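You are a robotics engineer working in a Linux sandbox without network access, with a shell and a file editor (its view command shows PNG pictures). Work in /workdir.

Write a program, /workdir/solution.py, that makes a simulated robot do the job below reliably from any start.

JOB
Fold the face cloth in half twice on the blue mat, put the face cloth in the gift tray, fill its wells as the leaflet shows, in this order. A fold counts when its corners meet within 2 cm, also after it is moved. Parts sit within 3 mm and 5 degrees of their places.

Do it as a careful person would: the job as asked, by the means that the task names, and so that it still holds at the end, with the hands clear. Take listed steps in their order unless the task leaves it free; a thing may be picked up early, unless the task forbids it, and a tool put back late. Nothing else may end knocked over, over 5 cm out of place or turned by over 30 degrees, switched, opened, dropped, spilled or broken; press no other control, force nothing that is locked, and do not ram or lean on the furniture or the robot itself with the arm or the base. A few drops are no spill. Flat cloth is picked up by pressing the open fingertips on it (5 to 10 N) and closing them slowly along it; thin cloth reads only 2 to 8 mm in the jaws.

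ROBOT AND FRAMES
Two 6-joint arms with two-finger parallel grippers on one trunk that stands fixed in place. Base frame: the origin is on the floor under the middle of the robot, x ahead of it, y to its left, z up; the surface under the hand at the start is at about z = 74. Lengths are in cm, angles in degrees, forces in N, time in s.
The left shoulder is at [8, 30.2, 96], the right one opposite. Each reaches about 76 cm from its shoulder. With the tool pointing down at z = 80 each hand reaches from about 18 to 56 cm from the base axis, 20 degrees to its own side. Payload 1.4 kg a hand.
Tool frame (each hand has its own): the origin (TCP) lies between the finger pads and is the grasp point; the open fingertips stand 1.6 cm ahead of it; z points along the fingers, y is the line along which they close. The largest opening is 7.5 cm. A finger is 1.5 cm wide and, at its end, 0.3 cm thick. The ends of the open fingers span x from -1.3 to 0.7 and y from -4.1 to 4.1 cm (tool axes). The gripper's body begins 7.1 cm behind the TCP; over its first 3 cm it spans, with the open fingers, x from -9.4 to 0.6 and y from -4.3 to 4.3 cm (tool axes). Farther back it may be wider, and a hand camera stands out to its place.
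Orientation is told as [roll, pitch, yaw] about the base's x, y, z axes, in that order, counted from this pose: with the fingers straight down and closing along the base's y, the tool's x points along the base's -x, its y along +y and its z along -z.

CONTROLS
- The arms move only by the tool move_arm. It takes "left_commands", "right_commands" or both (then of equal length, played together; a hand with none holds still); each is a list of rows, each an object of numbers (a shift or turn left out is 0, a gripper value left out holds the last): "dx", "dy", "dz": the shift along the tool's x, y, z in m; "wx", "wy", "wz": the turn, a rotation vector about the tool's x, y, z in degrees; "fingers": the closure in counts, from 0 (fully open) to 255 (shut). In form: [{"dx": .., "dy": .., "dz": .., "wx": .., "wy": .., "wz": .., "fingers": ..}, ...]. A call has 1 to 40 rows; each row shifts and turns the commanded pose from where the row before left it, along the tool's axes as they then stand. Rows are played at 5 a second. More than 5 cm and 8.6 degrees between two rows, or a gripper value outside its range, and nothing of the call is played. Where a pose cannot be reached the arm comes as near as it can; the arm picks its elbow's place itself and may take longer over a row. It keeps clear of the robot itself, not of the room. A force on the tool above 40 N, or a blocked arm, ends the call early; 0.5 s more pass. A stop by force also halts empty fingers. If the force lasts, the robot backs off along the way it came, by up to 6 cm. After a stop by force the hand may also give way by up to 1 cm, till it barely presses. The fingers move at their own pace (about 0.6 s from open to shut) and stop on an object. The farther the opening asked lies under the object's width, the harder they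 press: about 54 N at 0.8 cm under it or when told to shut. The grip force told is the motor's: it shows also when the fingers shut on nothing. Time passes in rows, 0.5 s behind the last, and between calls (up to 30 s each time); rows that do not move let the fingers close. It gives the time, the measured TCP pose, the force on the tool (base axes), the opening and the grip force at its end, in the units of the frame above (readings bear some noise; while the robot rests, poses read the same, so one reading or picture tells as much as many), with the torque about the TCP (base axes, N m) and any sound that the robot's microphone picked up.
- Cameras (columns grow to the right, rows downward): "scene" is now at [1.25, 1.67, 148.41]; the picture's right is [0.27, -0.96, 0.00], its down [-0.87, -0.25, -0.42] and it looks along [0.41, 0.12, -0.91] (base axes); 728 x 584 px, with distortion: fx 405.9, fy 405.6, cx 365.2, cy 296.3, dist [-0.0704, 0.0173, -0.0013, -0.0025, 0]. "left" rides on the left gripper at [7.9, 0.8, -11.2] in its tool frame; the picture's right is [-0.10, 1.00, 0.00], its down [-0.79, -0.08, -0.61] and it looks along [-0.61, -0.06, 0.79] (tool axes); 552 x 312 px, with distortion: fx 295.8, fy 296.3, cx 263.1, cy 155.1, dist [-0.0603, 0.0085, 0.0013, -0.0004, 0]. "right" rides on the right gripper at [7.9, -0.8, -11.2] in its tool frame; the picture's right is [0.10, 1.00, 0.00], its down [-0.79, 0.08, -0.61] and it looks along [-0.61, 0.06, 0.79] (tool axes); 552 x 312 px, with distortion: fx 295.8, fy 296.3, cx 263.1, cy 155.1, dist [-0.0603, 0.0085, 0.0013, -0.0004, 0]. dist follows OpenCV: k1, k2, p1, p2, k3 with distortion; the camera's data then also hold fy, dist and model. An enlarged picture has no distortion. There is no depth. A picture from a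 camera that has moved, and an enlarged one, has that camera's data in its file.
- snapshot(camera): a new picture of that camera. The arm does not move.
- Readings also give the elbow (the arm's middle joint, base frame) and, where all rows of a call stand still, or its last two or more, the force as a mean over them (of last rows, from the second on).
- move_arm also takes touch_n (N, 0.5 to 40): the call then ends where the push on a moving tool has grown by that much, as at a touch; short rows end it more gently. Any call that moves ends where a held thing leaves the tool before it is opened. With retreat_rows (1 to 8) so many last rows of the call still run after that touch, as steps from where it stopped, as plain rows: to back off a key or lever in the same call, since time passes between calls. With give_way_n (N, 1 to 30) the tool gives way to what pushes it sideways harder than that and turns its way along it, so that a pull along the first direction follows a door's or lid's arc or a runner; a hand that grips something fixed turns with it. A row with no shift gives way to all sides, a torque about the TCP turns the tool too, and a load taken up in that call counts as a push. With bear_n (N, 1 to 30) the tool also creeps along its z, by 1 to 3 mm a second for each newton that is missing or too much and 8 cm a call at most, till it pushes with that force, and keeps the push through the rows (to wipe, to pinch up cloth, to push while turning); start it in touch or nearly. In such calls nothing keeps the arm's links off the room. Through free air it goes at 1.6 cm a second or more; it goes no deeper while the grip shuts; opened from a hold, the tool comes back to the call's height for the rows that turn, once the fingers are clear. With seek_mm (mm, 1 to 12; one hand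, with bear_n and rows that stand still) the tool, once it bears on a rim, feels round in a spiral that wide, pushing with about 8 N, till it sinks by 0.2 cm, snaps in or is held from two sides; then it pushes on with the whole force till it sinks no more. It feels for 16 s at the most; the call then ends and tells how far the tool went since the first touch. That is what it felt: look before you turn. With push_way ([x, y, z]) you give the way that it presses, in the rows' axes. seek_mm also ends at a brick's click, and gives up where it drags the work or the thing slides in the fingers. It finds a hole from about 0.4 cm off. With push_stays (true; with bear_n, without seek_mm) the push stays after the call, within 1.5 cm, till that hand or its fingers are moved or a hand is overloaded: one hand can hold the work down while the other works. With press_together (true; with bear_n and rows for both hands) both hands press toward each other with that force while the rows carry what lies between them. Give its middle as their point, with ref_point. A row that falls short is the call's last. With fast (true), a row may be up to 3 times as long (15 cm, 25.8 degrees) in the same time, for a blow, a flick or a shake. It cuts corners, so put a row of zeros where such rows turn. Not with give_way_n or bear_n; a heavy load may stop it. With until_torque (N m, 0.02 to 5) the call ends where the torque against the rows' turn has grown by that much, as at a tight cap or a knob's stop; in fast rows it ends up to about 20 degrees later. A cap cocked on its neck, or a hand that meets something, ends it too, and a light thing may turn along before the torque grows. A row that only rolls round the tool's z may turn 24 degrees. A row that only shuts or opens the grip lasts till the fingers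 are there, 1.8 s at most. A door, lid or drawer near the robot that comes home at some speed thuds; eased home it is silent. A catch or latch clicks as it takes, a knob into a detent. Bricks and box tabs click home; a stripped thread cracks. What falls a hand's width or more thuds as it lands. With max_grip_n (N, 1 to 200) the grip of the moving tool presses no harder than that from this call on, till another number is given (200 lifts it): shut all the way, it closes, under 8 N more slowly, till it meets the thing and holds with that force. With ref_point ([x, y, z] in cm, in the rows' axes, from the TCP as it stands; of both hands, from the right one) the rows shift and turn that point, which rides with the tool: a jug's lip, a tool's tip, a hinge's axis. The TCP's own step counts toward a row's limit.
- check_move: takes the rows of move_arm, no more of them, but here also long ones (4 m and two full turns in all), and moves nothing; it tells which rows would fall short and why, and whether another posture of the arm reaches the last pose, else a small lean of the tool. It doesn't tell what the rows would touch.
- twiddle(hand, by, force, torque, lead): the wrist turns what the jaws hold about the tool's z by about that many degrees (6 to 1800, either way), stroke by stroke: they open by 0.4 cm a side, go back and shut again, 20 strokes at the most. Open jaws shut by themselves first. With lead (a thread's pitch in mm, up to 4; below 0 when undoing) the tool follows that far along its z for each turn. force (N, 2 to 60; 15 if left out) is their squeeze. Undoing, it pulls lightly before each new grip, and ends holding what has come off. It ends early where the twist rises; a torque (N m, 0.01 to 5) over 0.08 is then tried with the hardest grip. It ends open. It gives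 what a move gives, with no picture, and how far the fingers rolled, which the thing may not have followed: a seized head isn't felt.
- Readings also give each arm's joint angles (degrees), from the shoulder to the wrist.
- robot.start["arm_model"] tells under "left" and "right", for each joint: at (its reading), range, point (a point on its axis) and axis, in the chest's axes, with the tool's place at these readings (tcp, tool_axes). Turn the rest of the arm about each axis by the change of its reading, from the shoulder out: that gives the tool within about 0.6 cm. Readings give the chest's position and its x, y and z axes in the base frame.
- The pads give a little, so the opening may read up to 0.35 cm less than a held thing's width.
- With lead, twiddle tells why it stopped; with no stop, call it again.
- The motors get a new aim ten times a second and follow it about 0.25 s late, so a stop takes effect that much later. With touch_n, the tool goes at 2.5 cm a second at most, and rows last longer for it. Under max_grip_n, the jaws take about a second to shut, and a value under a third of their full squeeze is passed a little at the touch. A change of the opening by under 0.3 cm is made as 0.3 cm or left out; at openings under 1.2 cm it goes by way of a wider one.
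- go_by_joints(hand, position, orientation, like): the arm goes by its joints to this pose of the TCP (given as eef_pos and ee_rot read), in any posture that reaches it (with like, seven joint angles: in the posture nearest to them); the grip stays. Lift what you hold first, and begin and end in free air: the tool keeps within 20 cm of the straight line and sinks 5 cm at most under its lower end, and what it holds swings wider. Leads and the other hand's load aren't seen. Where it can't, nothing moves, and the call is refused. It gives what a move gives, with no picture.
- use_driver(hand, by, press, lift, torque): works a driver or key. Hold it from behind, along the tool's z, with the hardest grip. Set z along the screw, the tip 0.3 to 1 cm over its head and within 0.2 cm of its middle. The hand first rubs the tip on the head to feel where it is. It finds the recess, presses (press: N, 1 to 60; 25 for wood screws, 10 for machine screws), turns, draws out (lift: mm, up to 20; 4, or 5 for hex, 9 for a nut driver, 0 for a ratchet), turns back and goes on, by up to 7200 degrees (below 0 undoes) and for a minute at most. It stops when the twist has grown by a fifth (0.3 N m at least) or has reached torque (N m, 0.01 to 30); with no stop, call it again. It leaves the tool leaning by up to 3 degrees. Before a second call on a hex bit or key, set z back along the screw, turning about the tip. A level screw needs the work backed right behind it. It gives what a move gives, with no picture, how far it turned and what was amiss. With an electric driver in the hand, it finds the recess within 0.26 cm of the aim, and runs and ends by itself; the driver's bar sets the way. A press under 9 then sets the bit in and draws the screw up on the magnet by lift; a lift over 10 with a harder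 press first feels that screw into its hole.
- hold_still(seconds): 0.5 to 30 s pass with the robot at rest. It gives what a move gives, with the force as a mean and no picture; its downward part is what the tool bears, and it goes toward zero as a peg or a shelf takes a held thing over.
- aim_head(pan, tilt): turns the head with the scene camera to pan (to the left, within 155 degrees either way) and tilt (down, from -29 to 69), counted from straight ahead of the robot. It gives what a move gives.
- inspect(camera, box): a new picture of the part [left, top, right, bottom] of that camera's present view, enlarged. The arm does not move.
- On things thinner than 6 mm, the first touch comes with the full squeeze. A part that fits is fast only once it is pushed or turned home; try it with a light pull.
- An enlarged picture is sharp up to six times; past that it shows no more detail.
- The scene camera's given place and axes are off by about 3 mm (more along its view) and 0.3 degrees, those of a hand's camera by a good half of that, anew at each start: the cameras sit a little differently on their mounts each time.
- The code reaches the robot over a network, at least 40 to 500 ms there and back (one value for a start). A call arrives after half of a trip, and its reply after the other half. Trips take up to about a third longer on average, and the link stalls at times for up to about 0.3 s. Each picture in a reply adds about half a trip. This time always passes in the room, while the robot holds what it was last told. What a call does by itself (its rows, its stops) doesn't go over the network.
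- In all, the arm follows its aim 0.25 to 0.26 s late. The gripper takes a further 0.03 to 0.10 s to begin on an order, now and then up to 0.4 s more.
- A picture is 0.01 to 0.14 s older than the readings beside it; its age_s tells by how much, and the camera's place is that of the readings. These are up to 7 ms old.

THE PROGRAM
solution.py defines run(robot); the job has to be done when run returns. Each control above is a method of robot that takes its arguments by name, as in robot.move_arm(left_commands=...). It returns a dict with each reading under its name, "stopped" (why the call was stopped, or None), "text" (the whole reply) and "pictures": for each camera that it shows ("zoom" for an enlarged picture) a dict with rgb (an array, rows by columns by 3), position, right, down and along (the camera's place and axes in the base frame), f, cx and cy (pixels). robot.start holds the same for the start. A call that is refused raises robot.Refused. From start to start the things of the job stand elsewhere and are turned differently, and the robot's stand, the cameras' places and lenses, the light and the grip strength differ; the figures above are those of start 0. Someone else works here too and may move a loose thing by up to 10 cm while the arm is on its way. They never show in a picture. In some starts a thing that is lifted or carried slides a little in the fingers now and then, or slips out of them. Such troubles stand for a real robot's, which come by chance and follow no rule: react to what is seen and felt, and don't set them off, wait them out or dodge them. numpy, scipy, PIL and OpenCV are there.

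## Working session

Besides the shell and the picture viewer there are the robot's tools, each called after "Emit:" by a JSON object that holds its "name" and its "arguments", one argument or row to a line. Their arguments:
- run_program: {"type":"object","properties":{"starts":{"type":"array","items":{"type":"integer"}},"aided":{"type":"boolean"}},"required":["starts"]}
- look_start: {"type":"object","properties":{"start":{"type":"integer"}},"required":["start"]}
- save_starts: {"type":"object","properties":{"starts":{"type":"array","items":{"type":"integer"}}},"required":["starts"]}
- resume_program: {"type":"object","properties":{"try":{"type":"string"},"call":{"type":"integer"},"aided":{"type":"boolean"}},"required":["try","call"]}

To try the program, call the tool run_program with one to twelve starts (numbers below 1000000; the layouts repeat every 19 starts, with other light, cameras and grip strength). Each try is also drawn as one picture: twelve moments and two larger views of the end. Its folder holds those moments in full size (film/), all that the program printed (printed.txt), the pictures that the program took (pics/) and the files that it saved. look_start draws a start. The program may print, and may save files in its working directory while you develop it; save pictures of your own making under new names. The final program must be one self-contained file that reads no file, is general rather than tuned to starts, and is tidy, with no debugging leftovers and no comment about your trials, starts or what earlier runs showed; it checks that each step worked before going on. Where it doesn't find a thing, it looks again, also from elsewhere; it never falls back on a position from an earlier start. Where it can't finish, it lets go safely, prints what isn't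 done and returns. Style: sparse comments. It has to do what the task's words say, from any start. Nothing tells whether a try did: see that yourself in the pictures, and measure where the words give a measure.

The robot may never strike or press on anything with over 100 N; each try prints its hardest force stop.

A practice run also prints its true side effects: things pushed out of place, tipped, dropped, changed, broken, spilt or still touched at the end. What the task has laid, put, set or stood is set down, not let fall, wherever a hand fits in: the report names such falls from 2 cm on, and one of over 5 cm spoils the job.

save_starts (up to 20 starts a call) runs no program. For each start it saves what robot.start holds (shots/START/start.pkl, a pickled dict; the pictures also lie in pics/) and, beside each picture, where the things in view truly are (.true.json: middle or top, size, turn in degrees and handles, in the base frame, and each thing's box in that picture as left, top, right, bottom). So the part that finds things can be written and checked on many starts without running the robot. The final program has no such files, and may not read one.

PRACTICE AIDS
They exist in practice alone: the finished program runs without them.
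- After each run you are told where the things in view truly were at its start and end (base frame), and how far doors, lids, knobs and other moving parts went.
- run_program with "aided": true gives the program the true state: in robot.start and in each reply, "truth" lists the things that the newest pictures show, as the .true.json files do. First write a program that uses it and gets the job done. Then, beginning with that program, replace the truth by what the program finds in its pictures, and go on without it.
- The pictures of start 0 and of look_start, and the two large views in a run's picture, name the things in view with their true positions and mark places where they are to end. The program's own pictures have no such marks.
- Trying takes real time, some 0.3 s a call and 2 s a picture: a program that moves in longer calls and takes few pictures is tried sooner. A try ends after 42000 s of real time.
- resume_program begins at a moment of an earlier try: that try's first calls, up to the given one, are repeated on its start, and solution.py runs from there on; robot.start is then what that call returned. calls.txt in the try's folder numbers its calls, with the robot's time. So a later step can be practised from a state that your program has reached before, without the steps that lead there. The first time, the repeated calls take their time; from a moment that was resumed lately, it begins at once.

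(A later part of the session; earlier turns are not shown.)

View /workdir/runs/042_start359/film.png

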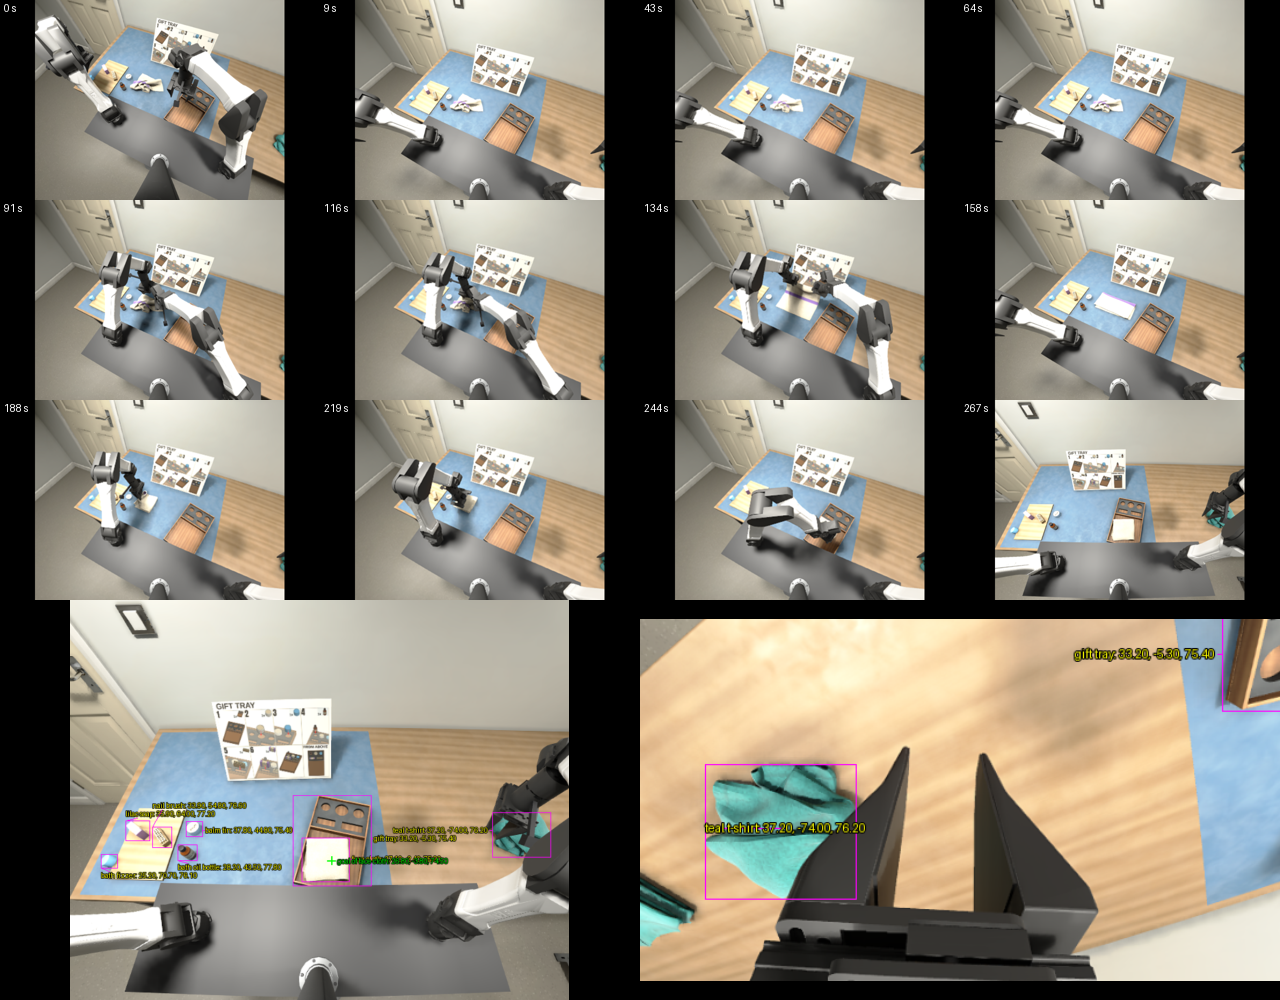

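```bash
cd /workdir && for d in data/r042_359 data/r038_283; do awk '/< laid_corners/{f=1} /== fold_once/{f=0} f' $d/log.txt | grep -v "^.\{10\}>" | sed 's/ Fz-\?[0-9]*//g; s/e\[[^]]*\] //g' | cut -c11-200; done; awk '/== fold_twice/{f=1} /== to_tray/{f=0} f' data/r042_359/log.txt | grep " [0-9]*r " | sed 's/ Fz-\?[0-9]*//g' | cut -c11-200
```

```text
< laid_corners [[32.8  9.6] [33.3 36.8]]
   14r  r[34.9 12.  79.1] o0.42 l[35.2 36.2 78.4] o0.37 [[32.8,36.8,74.3],[33.5,9.4,74.4],[35.8,10.9,77.1],[38.0,37.3,77.1]] o0.50 t78.2
   1r  r[35.1 11.9 78.9] o0.42 l[35.5 36.3 78.4] o0.37 [[32.8,36.8,74.3],[33.5,9.4,74.4],[35.9,10.9,76.9],[38.3,37.3,77.1]] o0.50 t78.2
< corner_leads [-0.7  0.2]
   9r  r[44.4 11.7 85.8] o0.42 l[44.7 36.  85.5] o0.37 [[32.7,36.8,74.3],[33.5,9.4,74.4],[45.0,11.0,83.9],[47.3,37.2,84.3]] o0.55 t85.2
   10r  r[35.7 11.9 78.8] o0.42 l[35.5 36.5 78.4] o0.37 [[32.6,36.8,74.3],[33.5,9.4,74.4],[36.6,10.8,76.7],[38.3,37.5,77.1]] o0.51 t78.2
< corner_leads [-0.3  0.3]
   1r  r[35.3 12.  78.1] o0.42 l[35.1 36.6 77.6] o0.37 [[32.5,36.9,74.3],[33.5,9.4,74.4],[36.2,10.9,76.1],[37.9,37.6,76.4]] o0.51 t77.4
   1r  r[35.3 11.8 78.1] o3.01 l[35.2 36.5 77.6] o2.97 [[32.5,36.9,74.3],[33.5,9.4,74.4],[34.7,11.8,78.1],[35.5,38.2,77.7]] o0.51 t78.1
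   6r  r[32.1 12.  85.1] o3.01 l[32.2 36.5 84.7] o2.97 [[32.5,36.9,74.3],[33.5,9.4,74.4],[33.3,11.1,76.1],[34.3,38.5,75.7]] o0.51 t76.1
   38r  r[ 25.8 -43.9  98.2] o3.01 l[-8.6 59.5 98.9] o2.97 [[32.5,36.9,74.3],[33.5,9.4,74.4],[33.3,11.1,76.1],[34.3,38.5,75.7]] o0.51 t76.1
< laid_corners [[30.5  9.8] [30.9 37. ]]
   14r  r[33.3 12.1 79. ] o0.32 l[33.  36.5 78.5] o0.35 [[30.7,37.6,74.3],[32.2,10.2,74.4],[34.9,11.6,76.9],[36.3,38.0,77.0]] o0.52 t78.1
   1r  r[33.3 12.1 79. ] o0.32 l[32.8 36.6 78.3] o0.35 [[30.7,37.6,74.3],[32.2,10.2,74.4],[35.0,11.7,76.8],[36.1,38.1,76.9]] o0.52 t77.9
< corner_leads [0.4 0.2]
   1r  r[33.1 12.2 78.3] o0.32 l[32.5 36.6 77.5] o0.35 [[30.6,37.6,74.3],[32.2,10.2,74.4],[34.8,11.7,76.3],[35.8,38.1,76.1]] o0.52 t77.4
   1r  r[33.  12.1 78.3] o3.04 l[32.6 36.6 77.6] o2.94 [[30.6,37.6,74.3],[32.2,10.2,74.4],[33.2,12.3,78.1],[33.3,38.7,77.6]] o0.52 t78.1
   6r  r[30.  12.1 85. ] o3.04 l[29.6 36.6 84.7] o2.94 [[30.6,37.6,74.3],[32.2,10.2,74.4],[31.8,11.7,76.0],[32.2,39.0,75.7]] o0.53 t76.0
   36r  r[ 26.  -43.6  98.4] o3.04 l[-8.5 59.6 99.2] o2.94 [[30.6,37.6,74.3],[32.2,10.2,74.4],[31.8,11.7,76.0],[32.2,39.0,75.7]] o0.53 t76.0
   1r  l[-8.4 60.1 99.3] e[1 4 3] o7.50 [[32.6,37.1,74.3],[32.6,38.0,76.4],[32.5,38.0,74.8],[34.2,38.6,74.6]] o0.27 t77.6
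   37r  l[35.3 34.3 80.4] e[2 2 2] o7.50 [[32.6,37.1,74.3],[32.6,38.0,76.4],[32.5,38.0,74.8],[34.2,38.6,74.6]] o0.27 t77.6
   1r  l[34.  34.3 77.7] e[3 2 1] o7.50 [[32.6,37.1,74.3],[32.6,38.0,76.4],[32.5,38.0,74.8],[34.2,38.6,74.6]] o0.27 t77.6
   1r  l[33.6 34.2 77.4] e[-1  1 -1] o7.50 [[32.6,37.1,74.3],[32.6,38.0,76.4],[32.5,38.0,74.8],[34.2,38.6,74.6]] o0.27 t77.6
   1r  l[33.7 34.  77.5] e[-1  0 -1] o7.50 [[32.6,37.1,74.3],[32.6,38.0,76.4],[32.5,38.0,74.8],[34.2,38.6,74.6]] o0.27 t77.6
   7r bear_n  l[33.9 34.  77. ] e[0 0 0] o7.50 [[32.6,37.1,74.3],[32.6,38.0,76.4],[32.5,38.0,74.8],[34.2,38.6,74.6]] o0.27 t77.6
   7r bear_n  l[33.9 34.  76.4] e[0 0 0] o7.48 [[32.6,37.1,74.3],[32.6,38.0,76.4],[32.5,37.9,74.8],[34.2,38.6,74.6]] o0.27 t77.6
   10r max_grip_n bear_n  l[37.5 33.9 76.4] e[0 0 0] o1.25 [[37.2,35.6,74.5],[36.5,37.1,77.1],[37.1,37.4,75.7],[37.7,38.1,76.2]] o0.20 t78.6
   1r  l[37.3 33.8 77.5] e[-2  0 -4] o1.21 [[37.1,35.6,75.4],[36.4,37.1,78.1],[37.0,37.4,76.7],[37.6,38.1,77.1]] o0.20 t79.5
   12r  l[42.9 33.7 89.8] e[-9 -1 -8] o1.19 [[42.8,35.4,87.5],[41.9,37.1,90.1],[42.8,37.4,88.8],[43.4,38.0,89.3]] o0.13 t91.8
   1r  l[43.6 33.8 90.5] e[-2  0 -1] o1.19 [[43.6,35.5,88.2],[42.5,37.1,90.7],[43.5,37.5,89.5],[44.0,38.1,90.0]] o0.14 t92.5
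   22r  l[33.2 -2.  90.3] e[ 2  2 -3] o1.17 [[33.2,0.5,87.8],[32.4,2.3,90.4],[33.4,2.4,89.2],[34.1,3.0,89.7]] o0.14 t92.3
   10r  l[28.3 -0.7 80.2] e[ 6  2 -2] o1.17 [[28.6,1.9,77.6],[27.8,3.7,80.2],[28.8,3.8,79.1],[29.5,4.4,79.5]] o0.20 t82.1
   7r  l[28.  -0.6 78.6] e[16 -1 -3] o1.06 [[26.0,1.6,76.5],[28.4,3.4,80.1],[28.4,3.7,78.6],[29.2,4.1,78.6]] o0.19 t80.9
   1r  l[26.4 -0.5 78.8] e[ 0  0 -1] o1.03 [[24.4,1.9,76.9],[27.0,3.5,80.3],[27.0,3.9,78.8],[27.7,4.2,78.7]] o0.20 t81.0
   1r  l[26.2 -0.4 78.2] e[-2  1  1] o1.03 [[24.2,2.0,76.4],[26.7,3.6,79.9],[26.7,3.9,78.4],[27.4,4.3,78.3]] o0.20 t80.5
   7r  l[24.   0.2 78.9] e[-5  3  0] o5.43 [[22.5,3.8,74.8],[23.6,4.3,80.6],[21.1,4.7,77.0],[23.1,5.6,74.8]] o0.25 t80.6
   5r  l[24.   0.1 84.9] e[-4  2 -1] o5.43 [[22.5,3.8,74.8],[20.0,4.1,75.6],[21.1,4.8,74.8],[23.0,5.6,74.8]] o0.27 t77.7
   1r  l[24.1  0.1 84.9] e[0 0 0] o4.05 [[22.5,3.8,74.8],[20.0,4.1,75.6],[21.1,4.8,74.8],[23.0,5.6,74.8]] o0.27 t77.7
   1r  l[24.1  0.2 86. ] e[1 0 0] o4.05 [[22.5,3.8,74.8],[20.0,4.1,75.6],[21.1,4.8,74.8],[23.0,5.6,74.8]] o0.27 t77.7
   36r  l[-9.  59.2 99.3] e[-6 -4  3] o4.05 [[22.5,3.8,74.8],[20.0,4.1,75.6],[21.1,4.8,74.8],[23.0,5.6,74.8]] o0.27 t77.7
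```

```bash
cd /workdir && cat tools/t112.py | head -50; python3 tools/t112.py 037 038 039 040 042 2>&1 | cut -c1-170 | tail -64
```

```text
"""transfer: shifts against how it was held"""
import sys;sys.path.insert(0,'/workdir/tools')
from t76 import *
import subprocess
g=lambda l:np.array(re.findall(r'\((\S+) (\S+) (\S+)\)',l),float)
for r in sorted(sum((glob.glob('/workdir/data/r%s_*'%n) for n in sys.argv[1:]),[])):
    try: o,m,t=load(r)
    except Exception: continue
    T=subprocess.run(['python3','tools/t71.py',r[9:]],capture_output=True,text=True).stdout.strip().split('\n')
    side=T[0].split()[3];L=[l for l in T[1:] if re.match(r' ?\d+r',l)];op=[float(re.search(r' o(\S+)',l)[1]) for l in L]
    p=[n for n,l in enumerate(L) if l.startswith('10r') and op[n]<2 and op[n-1]>6][-1]
    raw=open(r+'/log.txt').read();raw=raw[raw.index('== fold_twice'):raw.index('== to_tray')];s=re.findall(r'sighted (\w+) (\S+) .* lean (\S+)',raw)[-1]
    a,b,c=g(L[p-1]),g(L[p]),g(L[p+2]);k=[n for n in range(p,len(L)) if op[n]>4][0]
    print(r[-7:],side.rjust(2),s[0][0],s[2].rjust(3),'hand a %.1f b %.1f z %.1f o%.2f'%(*(a[0,:2]-a[1,:2]),a[0,2],op[p+1]),'c1 %.1f %.1f'%tuple(b[1,:2]-a[1,:2]),'up',(c[2:,:2]-a[2:,:2]).ravel().round(1),'zrel %.1f'%g(L[k])[0,2],'d',(t-m)[1:].ravel().round(1))
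037_247  1 r  15 hand a 2.6 b -1.1 z 2.4 o1.39 c1 6.2 -0.6 up [-0.2 -0.2 -1.8 -0.6 -2.2  0.1] zrel 5.1 d [ 0.1 -0.2  0.2 -0.6  0.3 -0.5]
037_248  1 r   0 hand a 1.9 b -1.9 z 2.2 o1.43 c1 5.4 -0.1 up [-0.1  0.1 -1.9 -0.5 -2.4 -0.2] zrel 5.0 d [ 0.2 -0.   0.3 -0.4  0.6 -0.6]
037_249  1 l   0 hand a 1.6 b -2.9 z 2.2 o1.32 c1 5.5 -1.6 up [-0.6  0.7 -0.5  0.7 -0.8  0.8] zrel 5.1 d [-0.4 -0.5 -0.5 -1.  -0.3 -1. ]
037_251  1 r   0 hand a 1.6 b -2.2 z 2.6 o1.40 c1 3.7 -0.7 up [-0.2  0.2 -1.  -0.3 -1.6  0.8] zrel 5.0 d [ 0.1 -0.3  0.1 -0.6 -0.3 -0.7]
037_253  1 r   0 hand a 2.2 b -3.0 z 2.6 o1.32 c1 5.1 -0.3 up [ 0.  -0.1 -0.8 -0.1 -1.6  0. ] zrel 5.1 d [ 0.2 -0.1  0.3 -0.2 -0.  -0.2]
037_255  1 r   0 hand a 2.4 b -2.2 z 2.2 o1.36 c1 5.3 -0.2 up [-0.3  0.1 -2.1 -0.5 -2.  -0.2] zrel 5.1 d [ 0.4 -0.3  0.7 -0.3  0.9 -0.4]
037_256  1 l  15 hand a 1.8 b -3.4 z 2.2 o1.49 c1 5.2 0.1 up [ 0.5 -0.1 -1.  -0.5 -0.7  0.3] zrel 4.9 d [ 0.9  0.4  0.7 -0.1  1.2  0. ]
037_257  1 l -15 hand a 1.6 b -2.2 z 2.1 o1.38 c1 5.5 0.6 up [-1.  -0.3 -1.8 -0.7 -1.8  0.1] zrel 4.9 d [ 0.7 -0.1  0.7 -0.2  0.6 -0.5]
037_259  1 l  15 hand a 3.0 b -3.5 z 2.4 o1.22 c1 5.0 -0.6 up [-0.6  1.4 -0.2  1.1 -0.1  1.6] zrel 4.9 d [ 0.5 -0.1  0.4 -0.3  0.3 -0.3]
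037_260  1 r   0 hand a 1.1 b -3.0 z 2.5 o1.13 c1 2.8 -1.3 up [-0.4  1.2 -0.3  0.8 -0.8  1.1] zrel 5.1 d [ 0.2 -0.5 -0.1 -1.  -0.3 -1. ]
037_261  1 r   0 hand a 2.2 b -2.8 z 2.7 o1.39 c1 5.4 -0.3 up [-0.7 -0.1 -1.1  0.  -2.1  0. ] zrel 5.1 d [ 0.1  0.  -0.  -0.2  0.2 -0.5]
037_265  1 r  15 hand a 2.3 b -2.6 z 2.5 o1.43 c1 4.1 -1.6 up [ 0.1  0.6 -1.1  0.4 -1.1  0.8] zrel 5.1 d [ 0.5 -0.2  0.7 -0.3  0.6 -0.6]
038_266  1 l  15 hand a 1.9 b -3.5 z 2.0 o1.20 c1 4.6 -0.4 up [-0.8  0.2 -0.6 -0.1 -0.3  0.3] zrel 4.9 d [-0.1 -0.4 -0.2 -0.7 -0.1 -0.9]
038_276  1 l   0 hand a 1.9 b -1.9 z 1.9 o1.22 c1 5.1 0.3 up [-0.7  0.  -0.6 -0.3 -0.6  0.1] zrel 4.9 d [ 0.2 -0.4 -0.1 -0.8  0.  -0.4]
038_278  1 l  15 hand a 1.2 b -3.0 z 2.2 o1.25 c1 4.9 0.3 up [ 0.1  0.2 -0.5 -0.1 -0.4  0.4] zrel 4.8 d [ 0.3 -0.6  0.2 -1.1  0.2 -1.1]
038_279  1 r   0 hand a 1.6 b -3.3 z 2.5 o1.22 c1 3.9 -0.7 up [-0.2  0.5 -0.1  0.3  0.   0.7] zrel 5.1 d [ 0.2 -0.5 -0.2 -0.8  0.1 -0.9]
038_280  1 r   0 hand a 1.7 b -2.1 z 2.4 o1.48 c1 4.8 -0.9 up [-0.1  0.6 -1.1  0.3 -1.4  0.7] zrel 5.0 d [ 0.2 -0.1  0.3 -0.3  0.5 -0.5]
038_283 -1 l  15 hand a 1.0 b -3.5 z 2.5 o1.22 c1 4.5 -1.1 up [-0.4  1.1  0.4  1.1 -0.9  0.9] zrel 5.0 d [-0.7  0.5 -0.7  0.  -1.1 -0.2]
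039_288  1 r   0 hand a 3.1 b -2.0 z 2.3 o1.49 c1 4.9 -1.1 up [ 0.1  0.5 -0.8  0.1 -1.5  0.5] zrel 5.1 d [ 0.3 -0.   0.5 -0.4  0.9 -0.4]
039_291  1 r   0 hand a 1.0 b -1.8 z 2.6 o1.28 c1 4.8 -0.0 up [-0.1 -0.7 -0.7 -0.3 -1.   0. ] zrel 5.2 d [-0.  -0.6  0.  -0.5 -0.1 -0.7]
039_293  1 r   0 hand a 1.0 b -2.6 z 2.6 o1.19 c1 4.1 0.3 up [-0.8 -0.4 -1.  -0.7 -1.  -0.5] zrel 5.1 d [ 0.  -0.5 -0.3 -0.7 -0.2 -0.8]
039_294  1 l  15 hand a 2.2 b -2.8 z 2.4 o1.33 c1 5.2 -0.2 up [ 0.1  0.2 -1.3 -0.3 -1.4  0. ] zrel 4.9 d [ 0.1 -0.5 -0.  -0.7  0.1 -0.9]
039_295  1 l   0 hand a 1.9 b -3.8 z 2.3 o1.20 c1 3.2 -0.1 up [0.2 0.6 0.4 0.6 0.3 0.6] zrel 5.1 d [ 0.2 -0.2 -0.3 -0.1 -0.2 -0.1]
039_296  1 r -15 hand a 1.9 b -2.8 z 2.7 o1.20 c1 4.2 -0.1 up [-0.3  0.1 -0.5  0.1 -0.3  0.4] zrel 5.1 d [ 0.5  0.2  0.2  0.2  0.1 -0. ]
039_298  1 r   0 hand a 1.9 b -2.6 z 2.5 o1.16 c1 4.0 -1.2 up [ 0.   0.8  0.5  0.5 -0.3  0.5] zrel 5.2 d [ 0.  -0.1 -0.2 -0.2 -0.  -0.5]
039_300  1 l  15 hand a 2.0 b -3.6 z 2.4 o1.28 c1 4.8 -0.4 up [-0.6  0.1 -0.5  0.4 -0.3  0.9] zrel 5.0 d [ 0.5 -0.2  0.9 -0.5  0.6 -0.5]
039_301  1 r  15 hand a 2.1 b -1.7 z 2.4 o1.40 c1 5.3 -0.9 up [-0.1 -0.2 -1.6 -0.4 -1.1  0.1] zrel 5.0 d [ 0.4 -0.2  0.4 -0.3  0.7 -0.8]
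039_302 -1 l  15 hand a 1.4 b -2.7 z 2.4 o1.25 c1 4.8 -1.1 up [-0.3  0.8 -0.1  0.7 -1.   0.8] zrel 4.8 d [-0.6  0.3 -1.  -0.1 -1.4 -0.3]
039_303  1 r   0 hand a 1.4 b -3.3 z 2.6 o1.18 c1 3.9 -0.1 up [-0.7 -0.1 -0.3 -0.1 -0.9  0.8] zrel 5.0 d [ 0.5 -0.1  1.  -0.   0.6  0.6]
040_304  1 r   0 hand a 2.3 b -1.4 z 2.4 o1.46 c1 5.7 -0.1 up [-0.4 -0.1 -2.6 -0.8 -2.4 -0.2] zrel 5.0 d [ 0.1 -0.5 -0.3 -0.7  0.2 -0.6]
040_305  1 r   0 hand a 1.7 b -1.9 z 2.5 o1.28 c1 5.2 -0.1 up [ 0.  -0.6 -2.   0.  -0.6  0.2] zrel 5.1 d [ 0.2 -0.7 -0.1 -0.9 -0.9 -1.5]
040_306  1 l   0 hand a 2.5 b -2.8 z 2.2 o1.39 c1 5.2 -0.7 up [ 0.3  0.2 -0.8  0.1 -1.7  0.2] zrel 5.0 d [ 0.2 -0.6  0.1 -0.5  0.3 -0.6]
040_307  1 r   0 hand a 2.5 b -1.7 z 2.5 o1.43 c1 5.6 -0.4 up [-0.1 -0.3 -1.8  0.1 -2.2  0.6] zrel 5.0 d [-0.9  0.  -1.8 -0.1 -1.8 -0.1]
040_308  1 r   0 hand a 1.8 b -3.0 z 2.3 o1.16 c1 3.2 -1.0 up [-0.1  0.1 -0.2  0.2 -0.8  0.9] zrel 5.2 d [ 0.4 -0.3  0.3 -0.5  0.1 -0.5]
040_309  1 l  15 hand a 2.4 b -3.7 z 2.4 o1.16 c1 4.2 -0.7 up [ 0.3  0.2 -0.9  0.5 -1.4  0.9] zrel 4.9 d [ 0.2  0.2 -0.2  0.  -0.7  0.4]
040_310  1 r   0 hand a 1.8 b -3.3 z 2.7 o1.20 c1 4.5 -0.4 up [ 0.  -0.1 -1.2 -0.2 -0.8  0. ] zrel 5.1 d [ 0.1 -0.6  0.1 -0.7 -0.4 -0.8]
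040_311  1 r   0 hand a 2.1 b -1.9 z 1.9 o1.20 c1 4.9 -0.6 up [ 0.   0.3 -1.3 -0.2 -1.3  0.3] zrel 5.1 d [-0.1 -0.7 -0.  -0.6  0.2 -0.7]
040_312  1 r   0 hand a 2.1 b -2.8 z 2.3 o1.16 c1 4.4 -1.0 up [-0.1  0.4 -0.2  0.2 -0.6  0.7] zrel 5.1 d [ 0.3 -0.3 -0.  -0.3 -0.3 -0.6]
040_313  1 l  15 hand a 1.6 b -2.0 z 2.3 o1.40 c1 5.4 -0.3 up [ 0.4  0.3 -0.9  0.2 -0.8  0.4] zrel 4.8 d [ 0.2 -0.3 -0.2 -0.7  0.2 -1.1]
040_314  1 l -15 hand a 1.7 b -4.0 z 2.2 o1.22 c1 3.6 -0.7 up [ 1.   0.3 -0.1  0.8  0.2  1.1] zrel 5.0 d [ 0.7 -0.3  0.4 -0.1  0.7 -0. ]
040_321  1 l  30 hand a 1.6 b -3.8 z 2.1 o1.18 c1 4.4 -0.4 up [0.3 0.  0.  0.9 1.1 1.3] zrel 4.7 d [1.9 0.6 1.5 0.8 1.5 0.8]
042_346  1 r   0 hand a 1.9 b -2.4 z 2.4 o1.20 c1 3.6 -0.6 up [-0.6 -0.1 -0.2 -0.1 -0.8  0.4] zrel 5.1 d [ 0.7  0.1  0.3 -0.2  0.1  0. ]
042_348  1 r   0 hand a 2.0 b -3.2 z 2.7 o1.48 c1 4.8 -0.5 up [ 0.4  0.2 -0.9 -0.1 -0.9  0. ] zrel 5.0 d [ 0.5  0.3  0.6 -0.1  0.9 -0.3]
042_349  1 r   0 hand a 1.3 b -2.8 z 2.3 o1.28 c1 4.6 0.2 up [-0.7 -0.3 -1.1 -0.4 -0.6  0. ] zrel 5.0 d [ 0.6 -0.6  0.5 -0.6  0.6 -0.6]
042_350  1 r   0 hand a 2.2 b -2.9 z 2.7 o1.15 c1 5.2 -0.5 up [-1.2 -0.1 -2.1 -0.5 -1.8  0.6] zrel 5.1 d [ 0.1 -0.5 -0.5 -1.1 -1.1 -1.3]
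042_351  1 l  15 hand a 1.9 b -2.6 z 2.3 o1.23 c1 4.9 -0.4 up [-0.2  0.  -0.5  0.5 -0.8  1.1] zrel 4.9 d [ 0.6 -0.6  0.5 -0.7  0.2 -0.5]
042_352  1 l -15 hand a 2.2 b -3.2 z 2.1 o1.40 c1 5.4 0.6 up [-1.4 -0.1 -1.4  0.4 -1.6  0.5] zrel 4.9 d [ 0.4 -0.4  0.3 -0.4  0.9 -0.3]
042_353  1 r   0 hand a 1.7 b -3.3 z 2.5 o1.22 c1 5.0 -0.7 up [-0.7  0.1 -1.6  0.  -1.2  1. ] zrel 5.1 d [ 0.3 -0.4  0.6 -0.5  0.4 -0.7]
042_354  1 l  15 hand a 2.6 b -2.2 z 2.3 o1.52 c1 5.4 -0.3 up [ 0.2  0.1 -0.9  0.2 -1.4  0.3] zrel 4.8 d [-0.4 -0.5  0.2 -0.3 -0.3 -0.6]
042_358  1 r   0 hand a 1.9 b -2.9 z 2.1 o1.22 c1 4.0 -0.9 up [-0.6 -0.7 -0.9 -0.2 -0.6  0.7] zrel 5.2 d [ 0.1 -0.8  0.5 -0.7  0.6 -0.9]
042_359 -1 l  15 hand a 1.4 b -3.1 z 2.4 o1.21 c1 4.6 -1.4 up [-1.   1.1  0.1  1.2 -0.9  0.8] zrel 4.9 d [-1.5  0.3 -1.5 -0.2 -2.5 -1.2]
042_361  1 r  15 hand a 2.8 b -2.4 z 2.7 o1.20 c1 5.0 -1.2 up [-0.2  0.4 -0.8  0.1 -1.5  0.5] zrel 5.0 d [ 0.4 -0.4 -0.1 -0.8 -0.8 -1.2]
042_362  1 r   0 hand a 2.1 b -2.2 z 2.4 o1.52 c1 5.1 -0.2 up [-0.6 -0.2 -2.  -0.6 -1.4 -0.3] zrel 5.1 d [ 0.2 -0.2 -0.1 -0.7  0.4 -0.9]
```

```bash
cd /workdir && cat tools/res.sh; ls exp; cat exp/resume.py 2>/dev/null; grep -n "== fold_twice" data/r042_353/log.txt | cut -c1-40; awk '$2>205 && $2<250' runs/042_start353/calls.txt | cut -c1-80 | head -30; sed -n 1,77p src/h_room.py
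```

```text
#!/bin/bash
# res.sh TRY DUMPINDEX 'dict(...)' exp
cd /workdir; python3 - "$@" <<'Q' > exp/_r.py
import sys,pickle
a=sys.argv;f=open('runs/%s/state.pkl'%a[1],'rb')
for _ in range(int(a[2])+1): d=list(pickle.load(f).values())[0]
print('\nSAVED=',repr(([[round(x,4) for x in f] for f in d[0]],float(d[1]),int(d[2]))));print('VAR=',a[3]);print(open(a[4]).read())
Q
tools/mk.sh exp/glog.py exp/_r.py
_r.py
cloth.py
common.py
e1.py
e10.py
e11.py
e12.py
e13.py
e14.py
e15.py
e2.py
e20.py
e3.py
e4.py
e5.py
e6.py
e7.py
e8.py
e9.py
full.py
glog.py
log.py
r1.py
r2.py
r3.py
survey.py
117: 218/1123 == fold_twice [[27.8,-0.5,
103 205.1 s move_arm
104 205.4 s inspect
105 206.6 s move_arm
106 207.7 s move_arm
107 210.7 s move_arm
108 218.5 s move_arm
109 218.8 s snapshot
110 219.2 s inspect
111 219.7 s inspect
112 220.1 s inspect
113 221.5 s snapshot
114 222.4 s inspect
115 224.8 s move_arm
116 229.2 s move_arm
117 229.5 s snapshot
118 230.4 s inspect
119 230.8 s snapshot
120 231.9 s inspect
121 232.4 s snapshot
122 233.5 s move_arm
123 234.4 s move_arm
124 236.6 s move_arm
125 238.8 s move_arm
126 242.4 s move_arm
127 243.4 s move_arm
128 246.6 s move_arm
129 247.6 s move_arm


FINGERTIP = np.array([-0.1, 0.0, 1.6])
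STAND = at(rectangle((20, 42), (-3.5, 0)), 89.5)
CAMERA = np.array([7.9, 0.0, -11.2])
# Along a finger: z, the least and the greatest x, and the thickness.
FINGER = np.array([[-7.2, -9.0, 0.7, 2.6], [-4.3, -7.0, 0.7, 2.6], [-1.2, -2.6, 0.5, 0.8], [1.65, -0.6, 0.35, 0.35]])


def finger_solids(opening):
    """The two fingers and the gripper's body in tool axes, each as the corners of a convex solid."""
    finger = np.vstack([grid((low, high), (opening / 2, opening / 2 + thick), [z]) for z, low, high, thick in FINGER])
    return [finger, finger * [1, -1, 1], grid((-9.4, 0.8), (-4.4, 4.4), (-6.3, -8.0))]


def finger_points(opening):
    levels = np.array([1.65, 0.8, 0, -1.2, -2.3, -3.3, -4.3, -5.7, -7.2])
    slices = zip(levels, *(np.interp(levels, FINGER[:, 0], FINGER[:, k]) for k in (1, 2, 3)))
    finger = np.vstack([grid(np.linspace(low, high, 2 + int((high - low) / 1.6)), (opening / 2, opening / 2 + thick), [z])
                        for z, low, high, thick in slices])
    return np.vstack([finger, finger * [1, -1, 1]])


def hand_balls():
    """The rest of the hand as rows of x, y, z and radius."""
    body = grid(np.linspace(-8.2, -0.6, 5), np.linspace(-3.1, 3.1, 4), [-8.3], [1.6])
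    return np.vstack([body, [[-4.4, 0, -12.5, 5.0], [-4.4, 0, -16.6, 4.5], [4.0, 0, -12.5, 2.0], [8.0, 0, -11.8, 2.4]]])


def outline_round(points):
    flat = np.asarray(points, np.float32)[:, :2].copy()
    return cv2.approxPolyDP(cv2.convexHull(flat), 0.08, True)[:, 0].astype(float)


class Room:
    """What stands on and round the table, as upright prisms."""
    BALLS = hand_balls()

    def __init__(self):
        self.prisms = {}
        self.put('stand', [STAND])

    def put(self, name, solids):
        self.prisms[name] = [(outline_round(solid), solid[:, 2].max()) for solid in solids]

    def gap(self, points, radii=0.0, but=(), far=4.0):
        """How far, up to far, each set of points or balls is from the nearest thing."""
        gaps, radii = np.full(points.shape[:-1], far), np.broadcast_to(radii, points.shape[:-1])
        for name, prisms in self.prisms.items():
            for outline, top in prisms if name not in but else ():
                reach = (radii + far)[..., None]
                near = ((points < at(outline.max(0), top) + reach) & (points > at(outline.min(0), 0) - reach)).all(-1)
                apart = np.maximum(outside_by(outline, points[near]), points[near][:, 2] - top) - radii[near]
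                gaps[near] = np.minimum(gaps[near], apart)
        return gaps.min(-1)

    def clearance(self, hand, p, R, opening, but=(), load=None):
        """The gap between the arm, with the tool at each of these poses, and the things."""
        def placed(points):
            return points @ R.swapaxes(-1, -2) + p[..., None, :]
        _, _, elbow, knuckle, _, _ = hand.kin.chain(p, R)[1]
        arm = np.stack([knuckle, 0.75 * knuckle + 0.25 * elbow, 0.5 * (knuckle + elbow)], -2)
        balls = np.concatenate([placed(self.BALLS[:, :3]), arm], -2)
        radii = np.r_[self.BALLS[:, 3], 5.0, 4.5, 4.5]
        fingers = finger_points(opening)
        gaps = [self.gap(balls, radii, but) - 0.4, self.gap(placed(fingers), 0.0, but),
                (balls[..., 2] - radii).min(-1) - MAT_Z - 0.4, placed(fingers[fingers[:, 2] < -3])[..., 2].min(-1) - MAT_Z]
        return np.min(gaps + ([] if load is None else [self.gap(placed(load), 0.0, but), placed(load)[..., 2].min(-1) - MAT_Z]), 0)

    def ease(self, hand, p, R, opening, but=(), load=None):
        """The lesser of that gap and the room left in the joints, at six degrees to the cm."""
        ease = np.atleast_1d(hand.margin(p, R) / 6)
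        p, R, fit = p.reshape(-1, 3), R.reshape(-1, 3, 3), ease.reshape(-1)
        reached = np.nonzero(fit > 0)[0]
        for some in np.array_split(reached, 1 + len(reached) // 500) if len(reached) else ():
            fit[some] = np.minimum(fit[some], self.clearance(hand, p[some], R[some], opening, but, load))
        return fit.reshape(ease.shape)
```

```bash
cd /workdir; wc -l src/*.py; cat tools/full.sh; cat tools/build.sh; cat exp/cloth.py
```

```text
   136 src/a_geom.py
    86 src/b_kin.py
   187 src/c_motion.py
   223 src/d_wood.py
    50 src/e_colour.py
   304 src/f_goods.py
   160 src/g_clothsee.py
    77 src/h_room.py
   259 src/i_worker.py
   479 src/j_cloth.py
   352 src/k_pack.py
    17 src/z_run.py
  2330 total
#!/bin/bash
# whole program + logging -> solution.py
cd /workdir; cat src/*.py exp/log.py exp/glog.py exp/full.py "$@" > solution.py; python3 -m py_compile solution.py && wc -l solution.py; python3 -m pyflakes solution.py 2>/dev/null | head
#!/bin/bash
# usage: build.sh files...   (concatenate into solution.py)
cd /workdir; cat "$@" > solution.py; python3 -m py_compile solution.py && wc -l solution.py


def _run(robot):
    w = Worker(robot)
    f = Folder(w)
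    w.get_ready()
    f.fold_and_pack()
```

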